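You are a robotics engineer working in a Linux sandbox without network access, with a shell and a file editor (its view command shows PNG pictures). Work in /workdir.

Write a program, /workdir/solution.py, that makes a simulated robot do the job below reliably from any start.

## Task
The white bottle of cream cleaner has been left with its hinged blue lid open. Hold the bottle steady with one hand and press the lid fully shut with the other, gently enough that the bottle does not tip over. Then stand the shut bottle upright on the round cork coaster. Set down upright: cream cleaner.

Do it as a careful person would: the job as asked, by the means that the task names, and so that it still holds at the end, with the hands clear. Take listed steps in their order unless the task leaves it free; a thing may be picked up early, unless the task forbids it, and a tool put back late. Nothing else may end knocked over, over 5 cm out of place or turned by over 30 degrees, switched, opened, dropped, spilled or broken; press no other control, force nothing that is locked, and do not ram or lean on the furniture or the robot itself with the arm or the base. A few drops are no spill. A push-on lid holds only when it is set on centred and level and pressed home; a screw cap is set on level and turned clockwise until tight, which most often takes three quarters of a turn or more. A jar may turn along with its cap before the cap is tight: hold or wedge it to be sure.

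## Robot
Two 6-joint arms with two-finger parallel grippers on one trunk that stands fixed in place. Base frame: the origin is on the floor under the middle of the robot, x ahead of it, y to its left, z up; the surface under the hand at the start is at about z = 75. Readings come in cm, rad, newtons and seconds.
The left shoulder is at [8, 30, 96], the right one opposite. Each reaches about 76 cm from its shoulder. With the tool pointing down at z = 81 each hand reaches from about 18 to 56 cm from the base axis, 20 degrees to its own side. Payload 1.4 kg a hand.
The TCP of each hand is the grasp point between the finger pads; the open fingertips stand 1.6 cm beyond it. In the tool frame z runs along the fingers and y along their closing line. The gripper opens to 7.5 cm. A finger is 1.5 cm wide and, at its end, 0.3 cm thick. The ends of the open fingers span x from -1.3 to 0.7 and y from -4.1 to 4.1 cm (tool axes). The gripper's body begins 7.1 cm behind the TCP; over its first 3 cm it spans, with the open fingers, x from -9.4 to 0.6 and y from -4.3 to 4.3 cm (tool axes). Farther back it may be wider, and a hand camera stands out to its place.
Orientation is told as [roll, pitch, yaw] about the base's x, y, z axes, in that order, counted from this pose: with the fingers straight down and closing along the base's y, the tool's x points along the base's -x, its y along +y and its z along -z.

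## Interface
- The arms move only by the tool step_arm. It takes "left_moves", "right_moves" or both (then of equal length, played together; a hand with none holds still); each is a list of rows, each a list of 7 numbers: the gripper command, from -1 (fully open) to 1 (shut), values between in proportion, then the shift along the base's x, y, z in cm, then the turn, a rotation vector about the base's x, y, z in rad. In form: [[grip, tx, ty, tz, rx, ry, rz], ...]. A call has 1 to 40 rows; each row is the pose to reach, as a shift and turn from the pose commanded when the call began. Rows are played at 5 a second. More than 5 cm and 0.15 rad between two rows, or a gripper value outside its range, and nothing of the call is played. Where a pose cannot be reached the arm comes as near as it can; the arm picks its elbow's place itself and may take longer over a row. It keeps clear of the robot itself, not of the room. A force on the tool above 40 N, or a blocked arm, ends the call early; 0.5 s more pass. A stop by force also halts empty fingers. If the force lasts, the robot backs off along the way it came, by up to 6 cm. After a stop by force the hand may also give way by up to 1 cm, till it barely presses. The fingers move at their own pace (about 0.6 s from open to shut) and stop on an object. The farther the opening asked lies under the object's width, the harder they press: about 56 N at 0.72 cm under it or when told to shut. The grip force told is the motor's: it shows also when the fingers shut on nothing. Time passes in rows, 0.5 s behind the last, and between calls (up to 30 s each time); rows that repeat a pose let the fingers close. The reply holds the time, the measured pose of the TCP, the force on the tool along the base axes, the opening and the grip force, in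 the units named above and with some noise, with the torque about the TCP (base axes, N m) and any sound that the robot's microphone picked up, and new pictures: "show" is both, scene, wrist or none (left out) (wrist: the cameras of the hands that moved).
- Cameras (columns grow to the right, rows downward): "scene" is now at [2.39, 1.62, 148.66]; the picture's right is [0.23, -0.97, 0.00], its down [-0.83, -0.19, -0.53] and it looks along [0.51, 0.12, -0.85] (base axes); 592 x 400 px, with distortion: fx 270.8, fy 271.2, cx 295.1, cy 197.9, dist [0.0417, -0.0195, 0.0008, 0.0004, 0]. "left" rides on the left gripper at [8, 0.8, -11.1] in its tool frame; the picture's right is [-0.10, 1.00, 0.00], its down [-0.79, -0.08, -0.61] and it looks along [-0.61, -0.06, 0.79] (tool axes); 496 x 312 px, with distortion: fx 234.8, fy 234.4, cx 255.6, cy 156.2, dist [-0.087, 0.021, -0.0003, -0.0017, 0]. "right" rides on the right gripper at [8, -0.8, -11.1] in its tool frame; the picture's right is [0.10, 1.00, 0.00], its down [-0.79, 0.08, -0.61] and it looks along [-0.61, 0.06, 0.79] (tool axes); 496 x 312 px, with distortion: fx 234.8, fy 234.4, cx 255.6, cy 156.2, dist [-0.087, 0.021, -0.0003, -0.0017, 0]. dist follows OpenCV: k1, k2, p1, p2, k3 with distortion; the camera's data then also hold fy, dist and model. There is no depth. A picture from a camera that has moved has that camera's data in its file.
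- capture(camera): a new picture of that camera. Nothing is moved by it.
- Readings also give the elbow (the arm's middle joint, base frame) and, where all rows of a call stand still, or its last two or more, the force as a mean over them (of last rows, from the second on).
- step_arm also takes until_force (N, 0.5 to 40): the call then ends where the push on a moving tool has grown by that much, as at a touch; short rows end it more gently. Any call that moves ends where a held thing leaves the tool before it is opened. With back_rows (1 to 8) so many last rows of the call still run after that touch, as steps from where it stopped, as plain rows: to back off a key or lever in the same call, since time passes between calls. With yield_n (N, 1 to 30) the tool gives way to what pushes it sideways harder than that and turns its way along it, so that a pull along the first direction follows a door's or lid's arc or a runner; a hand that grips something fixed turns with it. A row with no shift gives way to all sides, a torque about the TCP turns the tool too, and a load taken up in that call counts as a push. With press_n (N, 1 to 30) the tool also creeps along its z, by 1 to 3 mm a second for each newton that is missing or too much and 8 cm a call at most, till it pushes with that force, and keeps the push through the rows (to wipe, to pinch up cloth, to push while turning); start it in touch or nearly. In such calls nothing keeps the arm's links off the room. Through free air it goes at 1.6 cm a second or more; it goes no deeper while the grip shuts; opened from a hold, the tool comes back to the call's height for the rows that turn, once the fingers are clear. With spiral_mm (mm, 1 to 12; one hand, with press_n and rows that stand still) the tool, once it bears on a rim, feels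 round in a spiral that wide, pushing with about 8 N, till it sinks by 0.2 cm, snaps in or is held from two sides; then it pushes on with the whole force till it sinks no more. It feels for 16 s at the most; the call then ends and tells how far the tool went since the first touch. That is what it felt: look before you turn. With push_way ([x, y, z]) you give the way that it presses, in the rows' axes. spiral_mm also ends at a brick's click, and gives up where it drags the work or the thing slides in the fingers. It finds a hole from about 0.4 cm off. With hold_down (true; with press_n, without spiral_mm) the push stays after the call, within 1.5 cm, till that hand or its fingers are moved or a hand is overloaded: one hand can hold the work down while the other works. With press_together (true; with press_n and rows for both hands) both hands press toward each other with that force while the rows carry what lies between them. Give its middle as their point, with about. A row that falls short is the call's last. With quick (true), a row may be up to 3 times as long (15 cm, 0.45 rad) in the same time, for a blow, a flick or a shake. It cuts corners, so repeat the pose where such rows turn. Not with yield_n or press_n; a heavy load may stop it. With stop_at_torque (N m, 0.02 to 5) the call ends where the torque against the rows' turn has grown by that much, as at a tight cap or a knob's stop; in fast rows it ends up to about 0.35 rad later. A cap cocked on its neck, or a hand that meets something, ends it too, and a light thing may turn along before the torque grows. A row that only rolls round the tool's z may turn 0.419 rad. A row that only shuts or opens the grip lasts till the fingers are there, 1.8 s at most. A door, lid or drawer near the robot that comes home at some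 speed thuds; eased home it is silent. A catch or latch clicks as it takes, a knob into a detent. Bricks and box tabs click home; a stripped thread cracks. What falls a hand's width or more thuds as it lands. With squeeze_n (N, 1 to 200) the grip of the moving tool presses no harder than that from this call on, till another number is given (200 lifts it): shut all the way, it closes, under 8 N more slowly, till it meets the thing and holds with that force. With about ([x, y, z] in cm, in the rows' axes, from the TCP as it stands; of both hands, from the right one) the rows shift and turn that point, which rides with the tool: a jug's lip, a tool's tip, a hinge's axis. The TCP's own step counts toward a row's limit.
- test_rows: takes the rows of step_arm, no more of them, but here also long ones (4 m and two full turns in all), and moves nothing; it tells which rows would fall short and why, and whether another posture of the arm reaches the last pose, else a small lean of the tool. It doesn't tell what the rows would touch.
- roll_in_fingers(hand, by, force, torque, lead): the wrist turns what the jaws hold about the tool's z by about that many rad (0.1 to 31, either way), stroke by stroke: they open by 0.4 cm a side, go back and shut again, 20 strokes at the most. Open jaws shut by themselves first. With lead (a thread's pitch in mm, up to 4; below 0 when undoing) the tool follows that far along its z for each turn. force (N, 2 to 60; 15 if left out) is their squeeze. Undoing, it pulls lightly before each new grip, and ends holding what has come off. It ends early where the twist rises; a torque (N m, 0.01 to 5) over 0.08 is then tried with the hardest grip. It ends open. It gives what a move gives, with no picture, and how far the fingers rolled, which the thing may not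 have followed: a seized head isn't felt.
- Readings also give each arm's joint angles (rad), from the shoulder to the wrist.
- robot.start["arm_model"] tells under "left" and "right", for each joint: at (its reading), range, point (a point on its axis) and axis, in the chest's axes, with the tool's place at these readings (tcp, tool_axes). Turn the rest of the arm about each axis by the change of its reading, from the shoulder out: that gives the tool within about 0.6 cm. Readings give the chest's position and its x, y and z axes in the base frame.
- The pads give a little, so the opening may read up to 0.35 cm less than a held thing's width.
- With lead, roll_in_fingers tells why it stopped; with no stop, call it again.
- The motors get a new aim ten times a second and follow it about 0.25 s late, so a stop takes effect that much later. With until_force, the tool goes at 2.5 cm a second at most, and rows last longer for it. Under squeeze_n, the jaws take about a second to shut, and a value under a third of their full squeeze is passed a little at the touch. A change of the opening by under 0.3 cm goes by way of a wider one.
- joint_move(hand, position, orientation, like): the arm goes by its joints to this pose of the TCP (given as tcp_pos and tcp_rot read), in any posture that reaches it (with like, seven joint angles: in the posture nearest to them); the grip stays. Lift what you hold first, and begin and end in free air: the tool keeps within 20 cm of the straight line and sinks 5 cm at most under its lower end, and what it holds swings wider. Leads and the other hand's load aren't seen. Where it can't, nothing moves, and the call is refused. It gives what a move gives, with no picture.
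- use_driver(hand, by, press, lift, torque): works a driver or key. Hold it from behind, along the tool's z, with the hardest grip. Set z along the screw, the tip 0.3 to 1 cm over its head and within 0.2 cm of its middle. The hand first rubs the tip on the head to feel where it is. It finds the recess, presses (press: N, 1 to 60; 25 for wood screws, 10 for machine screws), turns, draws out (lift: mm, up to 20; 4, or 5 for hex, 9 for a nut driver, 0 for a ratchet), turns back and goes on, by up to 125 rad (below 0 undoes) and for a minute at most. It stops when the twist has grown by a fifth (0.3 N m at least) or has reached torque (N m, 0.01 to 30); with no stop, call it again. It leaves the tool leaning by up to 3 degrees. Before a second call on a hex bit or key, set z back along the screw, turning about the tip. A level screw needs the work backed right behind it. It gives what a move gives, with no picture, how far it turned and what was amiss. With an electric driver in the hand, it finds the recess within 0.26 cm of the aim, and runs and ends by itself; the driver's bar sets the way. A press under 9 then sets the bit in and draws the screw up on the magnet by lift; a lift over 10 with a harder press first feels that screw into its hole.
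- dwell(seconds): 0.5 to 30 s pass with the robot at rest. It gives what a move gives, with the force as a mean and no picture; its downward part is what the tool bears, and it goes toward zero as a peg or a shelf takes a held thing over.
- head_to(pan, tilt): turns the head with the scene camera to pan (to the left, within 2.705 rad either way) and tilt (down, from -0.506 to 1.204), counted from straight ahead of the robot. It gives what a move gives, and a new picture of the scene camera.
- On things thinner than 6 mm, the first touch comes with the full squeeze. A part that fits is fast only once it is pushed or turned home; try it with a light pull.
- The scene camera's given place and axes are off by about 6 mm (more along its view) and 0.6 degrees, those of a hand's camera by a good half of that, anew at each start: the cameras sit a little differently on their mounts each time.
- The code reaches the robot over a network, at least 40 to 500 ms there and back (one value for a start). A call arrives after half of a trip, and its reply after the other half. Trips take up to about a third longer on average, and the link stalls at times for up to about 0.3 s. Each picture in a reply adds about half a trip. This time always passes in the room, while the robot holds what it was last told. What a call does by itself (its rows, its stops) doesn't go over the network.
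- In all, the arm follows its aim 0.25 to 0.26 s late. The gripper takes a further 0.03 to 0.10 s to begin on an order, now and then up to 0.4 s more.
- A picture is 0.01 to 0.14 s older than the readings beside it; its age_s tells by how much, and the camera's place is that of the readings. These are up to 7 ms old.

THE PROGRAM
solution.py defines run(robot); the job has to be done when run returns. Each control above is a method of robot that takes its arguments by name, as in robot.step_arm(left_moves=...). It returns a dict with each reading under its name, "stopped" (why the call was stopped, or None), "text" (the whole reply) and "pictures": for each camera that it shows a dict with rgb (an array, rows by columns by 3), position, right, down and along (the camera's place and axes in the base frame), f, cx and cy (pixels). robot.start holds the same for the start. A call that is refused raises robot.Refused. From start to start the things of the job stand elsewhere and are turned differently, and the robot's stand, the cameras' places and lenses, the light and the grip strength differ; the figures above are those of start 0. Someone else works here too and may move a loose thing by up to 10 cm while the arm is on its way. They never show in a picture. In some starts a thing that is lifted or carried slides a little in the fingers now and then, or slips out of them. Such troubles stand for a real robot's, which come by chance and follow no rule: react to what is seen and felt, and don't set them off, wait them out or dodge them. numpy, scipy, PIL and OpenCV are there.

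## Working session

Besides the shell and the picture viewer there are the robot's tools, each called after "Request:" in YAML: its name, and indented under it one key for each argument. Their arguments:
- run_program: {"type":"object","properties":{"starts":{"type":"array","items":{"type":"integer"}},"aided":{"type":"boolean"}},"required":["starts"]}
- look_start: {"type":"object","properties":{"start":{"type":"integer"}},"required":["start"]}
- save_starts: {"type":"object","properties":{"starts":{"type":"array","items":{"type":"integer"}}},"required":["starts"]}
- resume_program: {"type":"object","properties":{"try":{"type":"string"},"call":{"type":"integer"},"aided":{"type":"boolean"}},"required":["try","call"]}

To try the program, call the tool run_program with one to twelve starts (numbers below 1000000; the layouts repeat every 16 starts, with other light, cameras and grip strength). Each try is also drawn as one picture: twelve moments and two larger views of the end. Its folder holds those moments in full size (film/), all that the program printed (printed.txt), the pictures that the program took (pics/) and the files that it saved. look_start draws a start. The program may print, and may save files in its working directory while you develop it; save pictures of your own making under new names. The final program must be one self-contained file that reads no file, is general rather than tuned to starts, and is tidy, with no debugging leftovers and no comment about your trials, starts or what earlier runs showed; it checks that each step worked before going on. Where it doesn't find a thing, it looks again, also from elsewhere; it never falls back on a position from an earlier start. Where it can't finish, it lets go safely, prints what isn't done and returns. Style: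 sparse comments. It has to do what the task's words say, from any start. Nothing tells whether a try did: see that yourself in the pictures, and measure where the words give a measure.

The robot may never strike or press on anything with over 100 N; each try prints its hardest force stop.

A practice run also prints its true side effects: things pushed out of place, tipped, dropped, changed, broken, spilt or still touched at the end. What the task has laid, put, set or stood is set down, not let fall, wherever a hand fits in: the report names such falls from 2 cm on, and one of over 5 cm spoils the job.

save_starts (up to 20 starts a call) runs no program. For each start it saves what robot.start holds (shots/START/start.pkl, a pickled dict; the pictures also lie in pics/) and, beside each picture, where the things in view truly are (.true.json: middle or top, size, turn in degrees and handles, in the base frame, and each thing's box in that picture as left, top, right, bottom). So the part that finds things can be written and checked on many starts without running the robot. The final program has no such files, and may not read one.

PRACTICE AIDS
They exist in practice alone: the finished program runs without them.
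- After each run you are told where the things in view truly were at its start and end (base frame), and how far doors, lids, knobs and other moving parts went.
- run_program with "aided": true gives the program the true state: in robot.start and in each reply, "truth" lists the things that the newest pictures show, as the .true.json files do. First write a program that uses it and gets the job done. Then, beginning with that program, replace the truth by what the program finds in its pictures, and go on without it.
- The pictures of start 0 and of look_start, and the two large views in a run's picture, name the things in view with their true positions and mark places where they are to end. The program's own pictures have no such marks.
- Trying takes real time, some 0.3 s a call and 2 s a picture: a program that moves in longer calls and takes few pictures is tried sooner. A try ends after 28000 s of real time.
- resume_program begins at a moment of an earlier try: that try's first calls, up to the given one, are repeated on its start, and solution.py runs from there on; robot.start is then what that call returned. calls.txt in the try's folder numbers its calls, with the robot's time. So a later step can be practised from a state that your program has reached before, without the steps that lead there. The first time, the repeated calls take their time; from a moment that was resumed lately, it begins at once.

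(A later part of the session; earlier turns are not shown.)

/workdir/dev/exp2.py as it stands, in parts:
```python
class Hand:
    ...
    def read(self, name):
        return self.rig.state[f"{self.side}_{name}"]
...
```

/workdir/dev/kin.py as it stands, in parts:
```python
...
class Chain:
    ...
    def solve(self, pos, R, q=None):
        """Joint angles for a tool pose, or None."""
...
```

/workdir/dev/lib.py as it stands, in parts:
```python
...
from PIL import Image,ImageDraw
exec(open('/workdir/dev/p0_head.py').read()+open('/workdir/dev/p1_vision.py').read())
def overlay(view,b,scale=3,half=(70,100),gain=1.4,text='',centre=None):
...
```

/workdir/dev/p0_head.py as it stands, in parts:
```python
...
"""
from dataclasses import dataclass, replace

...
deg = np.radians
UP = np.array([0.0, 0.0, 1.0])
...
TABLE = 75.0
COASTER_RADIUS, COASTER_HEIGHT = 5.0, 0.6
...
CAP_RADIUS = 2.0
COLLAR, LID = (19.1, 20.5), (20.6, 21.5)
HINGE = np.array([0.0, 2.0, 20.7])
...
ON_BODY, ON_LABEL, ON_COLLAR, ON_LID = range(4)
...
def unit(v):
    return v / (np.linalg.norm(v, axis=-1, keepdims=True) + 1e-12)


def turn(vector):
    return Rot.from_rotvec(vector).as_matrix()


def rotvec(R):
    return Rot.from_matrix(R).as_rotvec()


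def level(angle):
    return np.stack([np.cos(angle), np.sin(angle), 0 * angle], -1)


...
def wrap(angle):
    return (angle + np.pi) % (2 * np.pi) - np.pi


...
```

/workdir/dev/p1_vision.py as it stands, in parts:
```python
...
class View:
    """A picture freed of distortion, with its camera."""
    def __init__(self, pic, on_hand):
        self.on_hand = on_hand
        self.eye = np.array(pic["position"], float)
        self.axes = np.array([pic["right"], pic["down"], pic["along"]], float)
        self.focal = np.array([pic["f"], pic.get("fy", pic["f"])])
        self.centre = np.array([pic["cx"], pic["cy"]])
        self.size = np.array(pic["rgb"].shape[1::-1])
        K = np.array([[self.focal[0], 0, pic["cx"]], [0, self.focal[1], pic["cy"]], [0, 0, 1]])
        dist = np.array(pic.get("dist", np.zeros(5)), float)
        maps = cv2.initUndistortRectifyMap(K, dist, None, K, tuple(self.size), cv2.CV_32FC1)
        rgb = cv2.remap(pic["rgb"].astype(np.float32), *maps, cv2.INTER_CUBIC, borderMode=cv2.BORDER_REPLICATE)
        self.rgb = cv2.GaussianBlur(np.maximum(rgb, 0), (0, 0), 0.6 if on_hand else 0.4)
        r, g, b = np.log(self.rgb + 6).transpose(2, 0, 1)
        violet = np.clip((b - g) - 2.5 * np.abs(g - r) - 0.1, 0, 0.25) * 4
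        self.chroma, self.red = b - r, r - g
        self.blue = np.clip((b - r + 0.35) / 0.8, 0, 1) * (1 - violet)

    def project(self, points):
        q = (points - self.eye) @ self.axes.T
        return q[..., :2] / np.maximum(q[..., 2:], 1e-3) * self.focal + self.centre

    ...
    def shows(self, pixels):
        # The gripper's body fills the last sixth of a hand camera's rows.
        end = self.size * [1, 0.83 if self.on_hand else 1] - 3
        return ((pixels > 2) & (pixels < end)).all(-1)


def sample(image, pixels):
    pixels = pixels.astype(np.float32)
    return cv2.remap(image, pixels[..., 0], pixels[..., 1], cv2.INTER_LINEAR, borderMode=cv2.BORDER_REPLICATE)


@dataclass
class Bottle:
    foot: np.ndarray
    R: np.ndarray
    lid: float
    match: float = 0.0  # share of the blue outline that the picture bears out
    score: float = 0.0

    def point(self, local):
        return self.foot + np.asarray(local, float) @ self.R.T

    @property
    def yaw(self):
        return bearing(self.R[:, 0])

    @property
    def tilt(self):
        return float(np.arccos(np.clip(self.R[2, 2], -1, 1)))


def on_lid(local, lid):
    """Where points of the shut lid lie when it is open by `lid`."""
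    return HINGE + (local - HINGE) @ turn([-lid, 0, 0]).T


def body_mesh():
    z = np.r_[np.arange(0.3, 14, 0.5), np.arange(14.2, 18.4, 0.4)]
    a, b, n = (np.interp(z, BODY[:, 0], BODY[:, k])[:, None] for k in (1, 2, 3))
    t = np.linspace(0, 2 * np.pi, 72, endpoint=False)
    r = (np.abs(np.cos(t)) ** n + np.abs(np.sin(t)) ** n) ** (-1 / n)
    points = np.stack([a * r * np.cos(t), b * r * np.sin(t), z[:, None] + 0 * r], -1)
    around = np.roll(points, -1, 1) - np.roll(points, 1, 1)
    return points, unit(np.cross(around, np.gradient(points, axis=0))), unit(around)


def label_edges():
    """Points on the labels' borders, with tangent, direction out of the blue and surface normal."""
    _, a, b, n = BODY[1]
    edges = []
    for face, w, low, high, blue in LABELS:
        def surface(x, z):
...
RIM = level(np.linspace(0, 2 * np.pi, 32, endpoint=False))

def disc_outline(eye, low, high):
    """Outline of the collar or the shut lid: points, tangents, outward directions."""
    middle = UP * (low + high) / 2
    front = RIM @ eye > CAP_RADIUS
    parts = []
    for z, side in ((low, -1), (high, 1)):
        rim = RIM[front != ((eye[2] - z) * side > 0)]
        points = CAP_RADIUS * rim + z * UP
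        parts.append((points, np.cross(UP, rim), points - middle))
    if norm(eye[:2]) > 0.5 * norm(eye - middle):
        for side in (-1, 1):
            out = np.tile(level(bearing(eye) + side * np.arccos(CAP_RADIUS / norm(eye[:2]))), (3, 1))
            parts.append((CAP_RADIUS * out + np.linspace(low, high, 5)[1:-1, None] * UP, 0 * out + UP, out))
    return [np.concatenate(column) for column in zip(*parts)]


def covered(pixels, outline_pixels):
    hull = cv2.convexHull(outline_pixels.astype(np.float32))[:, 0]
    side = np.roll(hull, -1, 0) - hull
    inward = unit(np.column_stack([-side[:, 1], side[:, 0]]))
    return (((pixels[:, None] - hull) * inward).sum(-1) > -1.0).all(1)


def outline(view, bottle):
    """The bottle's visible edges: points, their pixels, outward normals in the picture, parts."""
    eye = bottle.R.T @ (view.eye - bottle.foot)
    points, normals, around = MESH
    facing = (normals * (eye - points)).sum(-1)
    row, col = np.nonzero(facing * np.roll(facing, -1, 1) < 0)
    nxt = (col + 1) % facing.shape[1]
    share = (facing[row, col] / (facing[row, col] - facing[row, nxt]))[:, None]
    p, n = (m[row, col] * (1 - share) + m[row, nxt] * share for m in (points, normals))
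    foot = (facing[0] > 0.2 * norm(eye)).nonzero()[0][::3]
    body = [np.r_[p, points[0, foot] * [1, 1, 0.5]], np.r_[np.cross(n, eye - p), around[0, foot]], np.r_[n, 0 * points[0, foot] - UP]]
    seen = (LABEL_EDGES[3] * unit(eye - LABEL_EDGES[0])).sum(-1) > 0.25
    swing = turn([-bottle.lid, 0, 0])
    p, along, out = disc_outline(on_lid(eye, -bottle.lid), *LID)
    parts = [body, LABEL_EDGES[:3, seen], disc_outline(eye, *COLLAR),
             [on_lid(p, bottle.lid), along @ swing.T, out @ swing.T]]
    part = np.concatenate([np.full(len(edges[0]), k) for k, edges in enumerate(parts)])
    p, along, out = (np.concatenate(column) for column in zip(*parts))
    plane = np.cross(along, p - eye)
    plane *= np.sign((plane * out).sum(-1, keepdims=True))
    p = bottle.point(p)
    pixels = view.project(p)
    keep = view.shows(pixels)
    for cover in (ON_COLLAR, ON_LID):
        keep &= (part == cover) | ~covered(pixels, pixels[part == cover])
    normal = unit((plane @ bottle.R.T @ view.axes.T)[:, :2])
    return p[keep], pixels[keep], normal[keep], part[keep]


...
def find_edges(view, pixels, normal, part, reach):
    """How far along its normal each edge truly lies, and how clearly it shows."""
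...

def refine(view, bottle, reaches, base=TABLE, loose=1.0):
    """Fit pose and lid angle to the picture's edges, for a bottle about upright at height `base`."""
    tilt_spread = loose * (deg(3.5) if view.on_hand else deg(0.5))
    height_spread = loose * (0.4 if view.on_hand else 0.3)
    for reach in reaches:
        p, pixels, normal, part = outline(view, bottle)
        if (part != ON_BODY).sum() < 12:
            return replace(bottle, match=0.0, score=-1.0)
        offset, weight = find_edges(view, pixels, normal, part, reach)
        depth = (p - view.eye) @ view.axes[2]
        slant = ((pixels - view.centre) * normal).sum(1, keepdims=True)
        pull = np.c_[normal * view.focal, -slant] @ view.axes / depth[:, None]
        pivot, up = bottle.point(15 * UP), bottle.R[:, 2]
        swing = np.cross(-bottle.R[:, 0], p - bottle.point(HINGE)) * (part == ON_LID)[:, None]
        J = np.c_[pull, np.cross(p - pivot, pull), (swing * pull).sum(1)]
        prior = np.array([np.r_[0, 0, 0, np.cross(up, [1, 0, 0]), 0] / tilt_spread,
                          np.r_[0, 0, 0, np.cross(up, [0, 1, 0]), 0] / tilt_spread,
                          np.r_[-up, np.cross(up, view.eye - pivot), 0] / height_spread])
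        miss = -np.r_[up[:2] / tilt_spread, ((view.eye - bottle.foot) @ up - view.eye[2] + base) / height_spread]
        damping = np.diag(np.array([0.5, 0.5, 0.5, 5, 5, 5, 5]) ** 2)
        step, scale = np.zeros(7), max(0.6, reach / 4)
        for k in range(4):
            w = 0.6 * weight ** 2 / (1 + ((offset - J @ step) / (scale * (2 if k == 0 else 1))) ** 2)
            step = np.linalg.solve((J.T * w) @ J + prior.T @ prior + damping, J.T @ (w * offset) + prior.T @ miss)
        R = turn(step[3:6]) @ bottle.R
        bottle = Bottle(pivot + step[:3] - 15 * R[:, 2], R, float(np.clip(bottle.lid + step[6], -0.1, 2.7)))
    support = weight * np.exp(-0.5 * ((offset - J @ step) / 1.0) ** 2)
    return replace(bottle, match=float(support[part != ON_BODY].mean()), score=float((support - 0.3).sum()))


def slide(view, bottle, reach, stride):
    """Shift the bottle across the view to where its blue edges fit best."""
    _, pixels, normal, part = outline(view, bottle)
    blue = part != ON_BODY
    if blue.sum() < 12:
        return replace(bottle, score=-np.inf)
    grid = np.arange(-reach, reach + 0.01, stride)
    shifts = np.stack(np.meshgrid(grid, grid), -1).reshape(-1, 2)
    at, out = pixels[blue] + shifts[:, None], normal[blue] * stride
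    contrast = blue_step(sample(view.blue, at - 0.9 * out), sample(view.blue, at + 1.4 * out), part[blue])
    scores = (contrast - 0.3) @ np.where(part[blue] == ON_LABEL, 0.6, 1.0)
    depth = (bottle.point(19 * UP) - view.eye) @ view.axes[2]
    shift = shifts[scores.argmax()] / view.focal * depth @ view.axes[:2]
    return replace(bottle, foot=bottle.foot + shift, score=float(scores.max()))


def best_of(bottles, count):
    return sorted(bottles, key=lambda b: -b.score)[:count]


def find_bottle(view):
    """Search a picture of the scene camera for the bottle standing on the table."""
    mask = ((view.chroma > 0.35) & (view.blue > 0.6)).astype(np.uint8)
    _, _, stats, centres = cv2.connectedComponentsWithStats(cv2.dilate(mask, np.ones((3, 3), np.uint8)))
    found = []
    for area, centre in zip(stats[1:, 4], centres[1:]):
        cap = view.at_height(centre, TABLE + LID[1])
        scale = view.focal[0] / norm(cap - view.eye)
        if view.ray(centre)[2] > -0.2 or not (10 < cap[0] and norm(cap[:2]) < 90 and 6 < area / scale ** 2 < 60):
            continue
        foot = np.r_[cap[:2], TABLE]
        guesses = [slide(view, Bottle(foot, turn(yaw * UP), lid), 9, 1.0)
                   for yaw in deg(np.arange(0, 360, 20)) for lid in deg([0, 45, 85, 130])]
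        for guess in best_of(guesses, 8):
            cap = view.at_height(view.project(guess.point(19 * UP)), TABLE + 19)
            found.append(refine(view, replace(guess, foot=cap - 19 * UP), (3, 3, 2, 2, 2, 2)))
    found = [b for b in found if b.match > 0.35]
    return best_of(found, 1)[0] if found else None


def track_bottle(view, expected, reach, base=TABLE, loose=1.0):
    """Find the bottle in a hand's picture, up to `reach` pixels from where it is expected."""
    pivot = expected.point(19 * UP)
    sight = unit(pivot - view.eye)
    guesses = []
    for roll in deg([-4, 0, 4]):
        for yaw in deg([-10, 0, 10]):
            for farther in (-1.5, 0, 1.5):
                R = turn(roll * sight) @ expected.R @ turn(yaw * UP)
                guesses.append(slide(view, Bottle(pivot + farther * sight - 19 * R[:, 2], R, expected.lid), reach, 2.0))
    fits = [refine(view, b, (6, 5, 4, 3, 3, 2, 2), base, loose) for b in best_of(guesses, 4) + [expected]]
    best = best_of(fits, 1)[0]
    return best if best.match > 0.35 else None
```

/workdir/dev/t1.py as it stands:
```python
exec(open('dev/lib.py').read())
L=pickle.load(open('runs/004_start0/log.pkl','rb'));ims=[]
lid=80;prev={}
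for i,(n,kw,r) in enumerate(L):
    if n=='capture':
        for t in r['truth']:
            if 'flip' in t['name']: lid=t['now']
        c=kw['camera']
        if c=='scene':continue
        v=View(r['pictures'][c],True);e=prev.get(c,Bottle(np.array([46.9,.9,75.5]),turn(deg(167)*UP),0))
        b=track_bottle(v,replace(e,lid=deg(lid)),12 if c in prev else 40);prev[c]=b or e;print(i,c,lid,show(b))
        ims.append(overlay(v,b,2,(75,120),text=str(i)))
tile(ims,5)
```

View /workdir/pics/s.png

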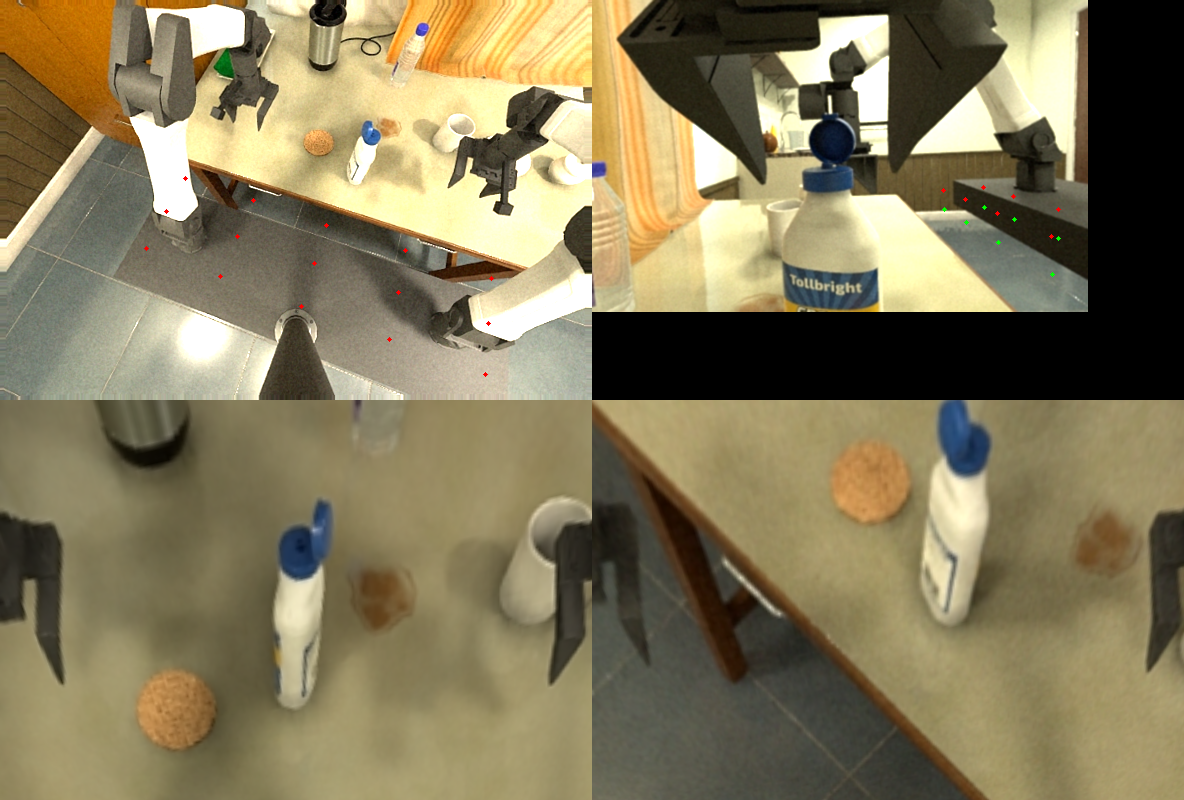

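```bash
cd /workdir; python3 - <<'E'
s=open('dev/p1_vision.py').read()
# collar seen from below: the neck hides the far rim
s=s.replace('''def disc_outline(eye, low, high):''','''def disc_outline(eye, low, high, on_neck):''')
s=s.replace('''        rim = RIM[front != ((eye[2] - z) * side > 0)]
        points = CAP_RADIUS * rim + z * UP
        parts.append((points, np.cross(UP, rim), points - middle))''','''        face_shows = (eye[2] - z) * side > 0 and not (on_neck and side < 0)
        rim = RIM[front != face_shows]
        parts.append((CAP_RADIUS * rim + z * UP, np.cross(UP, rim), rim if face_shows else 0 * rim + side * UP))''')
s=s.replace("disc_outline(on_lid(eye, -bottle.lid), *LID)","disc_outline(on_lid(eye, -bottle.lid), *LID, False)").replace("disc_outline(eye, *COLLAR)","disc_outline(eye, *COLLAR, True)")
s=s.replace('''    hull = cv2.convexHull(outline_pixels.astype(np.float32))[:, 0]
''','''    hull = cv2.convexHull(outline_pixels.astype(np.float32))[:, 0]
''')
a=s.index('def refine(');b=s.index('def slide(')
s=s[:a]+'''@dataclass
class Doubt:
    """How far the bottle may differ from what is expected."""
    tilt: float = deg(3.5)
    yaw: float = deg(4)
    height: float = 0.5
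    lid: float = deg(30)


def refine(view, bottle, expected, doubt, reaches):
    """Fit the bottle's pose and lid angle to the picture's edges."""
    spread = np.array([doubt.tilt, doubt.tilt, doubt.yaw, doubt.height, doubt.lid])
    eye_height = (view.eye - expected.foot) @ expected.R[:, 2]
    damping = np.diag(np.array([0.5, 0.5, 0.5, 5, 5, 5, 5]) ** 2)
    for reach in reaches:
        p, pixels, normal, part = outline(view, bottle)
        if (part != ON_BODY).sum() < 12:
            return replace(bottle, match=0.0, score=-np.inf)
        offset, weight = find_edges(view, pixels, normal, part, reach)
        depth = (p - view.eye) @ view.axes[2]
        slant = ((pixels - view.centre) * normal).sum(1, keepdims=True)
        pull = np.c_[normal * view.focal, -slant] @ view.axes / depth[:, None]
        pivot, up = bottle.point(15 * UP), bottle.R[:, 2]
        swing = np.cross(-bottle.R[:, 0], p - bottle.point(HINGE)) * (part == ON_LID)[:, None]
        J = np.c_[pull, np.cross(p - pivot, pull), (swing * pull).sum(1)]
        prior = np.zeros((5, 7))
        prior[:3, 3:6], prior[3, :6], prior[4, 6] = np.eye(3), np.r_[-up, np.cross(up, view.eye - pivot)], 1
        prior /= spread[:, None]
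        miss = np.r_[rotvec(expected.R @ bottle.R.T), eye_height - (view.eye - bottle.foot) @ up,
                     expected.lid - bottle.lid] / spread
        step, scale = np.zeros(7), max(0.6, reach / 4)
        for slack in (2, 1, 1, 1):
            w = 0.6 * weight ** 2 / (1 + ((offset - J @ step) / (scale * slack)) ** 2)
            step = np.linalg.solve((J.T * w) @ J + prior.T @ prior + damping, J.T @ (w * offset) + prior.T @ miss)
        R = turn(step[3:6]) @ bottle.R
        bottle = Bottle(pivot + step[:3] - 15 * R[:, 2], R, float(np.clip(bottle.lid + step[6], -0.1, 2.7)))
    support = weight * np.exp(-0.5 * (offset - J @ step) ** 2)
    return replace(bottle, match=float(support[part != ON_BODY].mean()),
                   score=float((support - 0.3).sum() - 0.25 * miss @ miss))


'''+s[b:]
s=s.replace('''            found.append(refine(view, replace(guess, foot=cap - 19 * UP), (3, 3, 2, 2, 2, 2)))''','''            guess = replace(guess, foot=cap - 19 * UP)
            found.append(refine(view, guess, guess, Doubt(deg(0.5), deg(30), 0.1), (3, 3, 2, 2, 2, 2)))''')
a=s.index('def track_bottle(')
s=s[:a]+'''def track_bottle(view, expected, reach, doubt):
    """Find the bottle up to `reach` pixels from where it is expected."""
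    pivot = expected.point(19 * UP)
    sight = unit(pivot - view.eye)
    stride, reaches = (2.0, (6, 5, 4, 3, 3, 2, 2)) if view.on_hand else (1.0, (3, 3, 2, 2, 2, 2))
    guesses = []
    for roll, yaw, farther in itertools.product((-1, 0, 1), repeat=3):
        R = turn(roll * doubt.tilt * sight) @ expected.R @ turn(yaw * 1.5 * doubt.yaw * UP)
        foot = pivot + farther * 1.5 * sight - 19 * R[:, 2]
        guesses.append(slide(view, Bottle(foot, R, expected.lid), reach, stride))
    best = best_of([refine(view, b, expected, doubt, reaches) for b in best_of(guesses, 4) + [expected]], 1)[0]
    return best if best.match > 0.33 else None


def find_coaster(view, near=None, radius=4.0):
    """Middle of the cork disc, anywhere in reach or within `radius` of `near`; None if not seen."""
    top, cell = TABLE + COASTER_HEIGHT, 0.4
    low, high = ((10, -65), (92, 65)) if near is None else (near[:2] - radius - 6, near[:2] + radius + 6)
    x, y = np.meshgrid(np.arange(low[0], high[0], cell), np.arange(low[1], high[1], cell))
    grid = np.dstack([x, y, 0 * x + top])
    pixels = view.project(grid)
    red = np.where(view.shows(pixels), sample(view.red, pixels), np.nan).astype(np.float32)
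    around = level(np.linspace(0, 2 * np.pi, 48, endpoint=False))

    def ring(r):
        steps = np.round(around[:, :2] * r / cell).astype(int)
        return np.array([np.roll(red, (-j, -i), (0, 1)) for i, j in steps])

    inside, outside = ring(COASTER_RADIUS - 0.7), ring(COASTER_RADIUS + 0.7)
    votes = ((inside > 0.19) & (inside < 0.45) & (inside - outside > 0.12)).mean(0)
    margin = int(6 / cell)
    votes[:margin] = votes[-margin:] = votes[:, :margin] = votes[:, -margin:] = 0
    votes = cv2.GaussianBlur(votes, (0, 0), 0.7)
    if votes.max() < 0.3:
        return None
    centre = grid.reshape(-1, 3)[votes.argmax()]
    radii = COASTER_RADIUS + np.arange(-1.2, 1.21, 0.1)
    for _ in range(4):
        profile = sample(view.red, view.project(centre + around[:, None] * radii[:, None]))
        inner, outer = profile[:, :4].mean(1), profile[:, -4:].mean(1)
        good = (inner > 0.19) & (inner - outer > 0.12) & (outer > -0.05)
        if good.mean() < 0.28:
            return None
        share = np.clip((profile[good] - outer[good, None]) / (inner - outer)[good, None], 0, 1).mean(1)
        offset, A = (share - 0.5) * 2.5, around[good, :2]
        w = 1 / (1 + (offset / 0.3) ** 2)
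        centre = centre + np.r_[np.linalg.solve((A.T * w) @ A + 0.1 * np.eye(2), A.T @ (w * offset)), 0]
    return centre


'''
open('dev/p1_vision.py','w').write(s)
h=open('dev/p0_head.py').read()
h=h.replace("from dataclasses","import itertools\nfrom dataclasses")
open('dev/p0_head.py','w').write(h)
E
cat > dev/t_scene.py <<'E'
exec(open('dev/lib.py').read())
E=[]
for i in sorted(int(d.split('/')[1]) for d in glob.glob('shots/*')):
    pic=pickle.load(open(f'shots/{i}/start.pkl','rb'))['pictures']['scene']
    th={t['name']:t for t in json.load(open(f'shots/{i}/pics/000_scene.true.json'))['things'] if 'centre' in t}
    v=View(pic,False);b=find_bottle(v);c=th['cream cleaner'];t=time.time();k=find_coaster(v);t=time.time()-t
    if b is None or k is None: print(i,'NONE',b,k);continue
    eb=(b.foot-c['centre'])[:2];ek=(k-th['coaster']['centre'])[:2]
    # what is found with the coaster painted out
    p2=dict(pic);im=pic['rgb'].copy();l,tp,r,bt=th['coaster']['box'];im[tp-1:bt+2,l-1:r+2]=im[bt+4,l];p2['rgb']=im
    f=find_coaster(View(p2,False))
    if f is not None: print(i,'FALSE coaster',f)
    E.append([*eb,*ek,*(ek-eb),np.degrees(wrap(b.yaw-deg(c['yaw']))),b.match,t])
E=np.array(E);np.set_printoptions(precision=2,suppress=True,linewidth=150);print(len(E));print(E.min(0));print(E.mean(0));print(E.max(0));print(E.std(0))
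E
python3 dev/t_scene.py; python3 dev/t1.py 2>&1 | tail -1
```

```text
0 FALSE coaster [22.06640925 33.56840971 75.6       ]
1 FALSE coaster [44.06844653 52.6481735  75.6       ]
2 FALSE coaster [ 18.97748313 -39.7337767   75.6       ]
3 FALSE coaster [30.65376922 29.57178072 75.6       ]
4 FALSE coaster [22.62394262 34.34543305 75.6       ]
5 FALSE coaster [29.01082964 30.88461661 75.6       ]
6 FALSE coaster [ 25.29476695 -38.69191482  75.6       ]
7 FALSE coaster [ 24.69591601 -39.24893217  75.6       ]
8 FALSE coaster [28.65669266 28.74139125 75.6       ]
9 FALSE coaster [47.01485618 53.93019382 75.6       ]
10 FALSE coaster [25.97572847 27.73343722 75.6       ]
11 FALSE coaster [24.35115969 30.94057712 75.6       ]
12 FALSE coaster [56.80236719 20.74120168 75.6       ]
13 FALSE coaster [30.58201052 32.658692   75.6       ]
14 FALSE coaster [29.60065112 31.10641902 75.6       ]
15 FALSE coaster [ 25.13066176 -42.24309698  75.6       ]
17 FALSE coaster [56.34038374 52.77409001 75.6       ]
21 FALSE coaster [ 30.24026157 -42.53867459  75.6       ]
22 FALSE coaster [24.6659835  32.97242471 75.6       ]
23 FALSE coaster [25.3667047  33.85752674 75.6       ]
24 FALSE coaster [29.97783775 27.84531036 75.6       ]
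25 FALSE coaster [ 26.12280758 -44.72374355  75.6       ]
26 FALSE coaster [64.14015568 57.02874507 75.6       ]
27 FALSE coaster [ 24.43973629 -39.65278329  75.6       ]
28 FALSE coaster [54.70502183 19.9062107  75.6       ]
29 FALSE coaster [29.96763253 35.67356853 75.6       ]
30 FALSE coaster [28.76931727 30.53975202 75.6       ]
31 FALSE coaster [25.47509235 30.06191401 75.6       ]
44 FALSE coaster [55.51055423 21.57387299 75.6       ]
60 FALSE coaster [56.68044797 21.92363696 75.6       ]
76 FALSE coaster [55.13410935 19.12764969 75.6       ]
92 FALSE coaster [56.63410668 22.42990287 75.6       ]
36
[-1.32 -1.8  -1.59 -1.68 -0.59 -0.51 -3.71  0.51  0.02]
[ 0.11 -0.11 -0.09 -0.13 -0.2  -0.02 -0.27  0.73  0.04]
[1.38 1.09 1.24 1.16 0.17 0.38 1.27 0.95 0.08]
[0.75 0.73 0.82 0.71 0.19 0.19 1.05 0.12 0.01]
TypeError: track_bottle() missing 1 required positional argument: 'doubt'
```

```bash
cd /workdir; python3 - <<'E'
s=open('dev/p1_vision.py').read()
s=s.replace("self.chroma, self.red = b - r, r - g\n","self.tones = np.dstack([r - g, b - r, g])  # redness, blueness, brightness\n")
s=s.replace("(view.chroma > 0.35)","(view.tones[..., 1] > 0.35)")
a=s.index('def find_coaster(')
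s=s[:a]+'''def cork_rim(inside, outside):
    """Whether the tones on the two sides of an edge are those of cork on the table."""
    step = inside - outside
    return ((step[..., 0] > 0.12) & (step[..., 0] < 0.4) & (step[..., 1] < -0.2) & (np.abs(step[..., 2]) < 0.4)
            & (outside[..., 0] < 0.2) & (outside[..., 1] < -0.15))


def find_coaster(view, near=None, within=4.0):
    """Top middle of the coaster, anywhere in reach or close to `near`; None if it isn't seen."""
    cell, border = 0.4, COASTER_RADIUS + 1
    low, high = ((10, -65), (92, 65)) if near is None else (near[:2] - within - border, near[:2] + within + border)
    x, y = np.meshgrid(np.arange(low[0], high[0], cell), np.arange(low[1], high[1], cell))
    grid = np.dstack([x, y, 0 * x + TABLE + COASTER_HEIGHT])
    pixels = view.project(grid)
    tones = sample(view.tones, pixels) * view.shows(pixels)[..., None]
    spokes = level(np.linspace(0, 2 * np.pi, 48, endpoint=False))
    votes = np.zeros_like(x)
    for spoke in spokes:
        deep, inside, outside = (np.roll(tones, -np.round(spoke[1::-1] * (COASTER_RADIUS + r) / cell).astype(int), (0, 1))
                                 for r in (-1.8, -0.7, 0.7))
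        votes += (cork_rim(inside, outside) & cork_rim(deep, outside)) / len(spokes)
    edge = int(border / cell)
    votes = cv2.GaussianBlur(votes, (0, 0), 0.7)[edge:-edge, edge:-edge]
    if votes.max() < 0.25:
        return None
    centre = grid[edge:-edge, edge:-edge].reshape(-1, 3)[votes.argmax()]
    radii = COASTER_RADIUS + np.linspace(-1.1, 1.1, 23)
    for _ in range(4):
        profile = sample(view.tones, view.project(centre + spokes[:, None] * radii[:, None]))
        inside, outside = profile[:, :4].mean(1), profile[:, -4:].mean(1)
        good = cork_rim(inside, outside)
        cork = np.clip((profile[good, :, 0] - outside[good, :1]) / (inside - outside)[good, :1], 0, 1)
        offset, A = (cork.mean(1) - 0.5) * 2.3, spokes[good, :2]
        w = 1 / (1 + (offset / 0.3) ** 2)
        centre = centre + np.r_[np.linalg.solve((A.T * w) @ A + 0.1 * np.eye(2), A.T @ (w * offset)), 0]
    return centre if (np.abs(offset) < 0.4).sum() > 0.28 * len(spokes) else None


'''
open('dev/p1_vision.py','w').write(s)
E
python3 dev/t_scene.py
```

```text
25 FALSE coaster [24.41742488 24.35420094 75.6       ]
36
[-1.32 -1.8  -1.59 -1.68 -0.59 -0.5  -3.71  0.51  0.06]
[ 0.11 -0.11 -0.1  -0.13 -0.21 -0.02 -0.27  0.73  0.09]
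[1.38 1.09 1.25 1.16 0.17 0.39 1.27 0.95 0.1 ]
[0.75 0.73 0.81 0.71 0.19 0.19 1.05 0.12 0.01]
```

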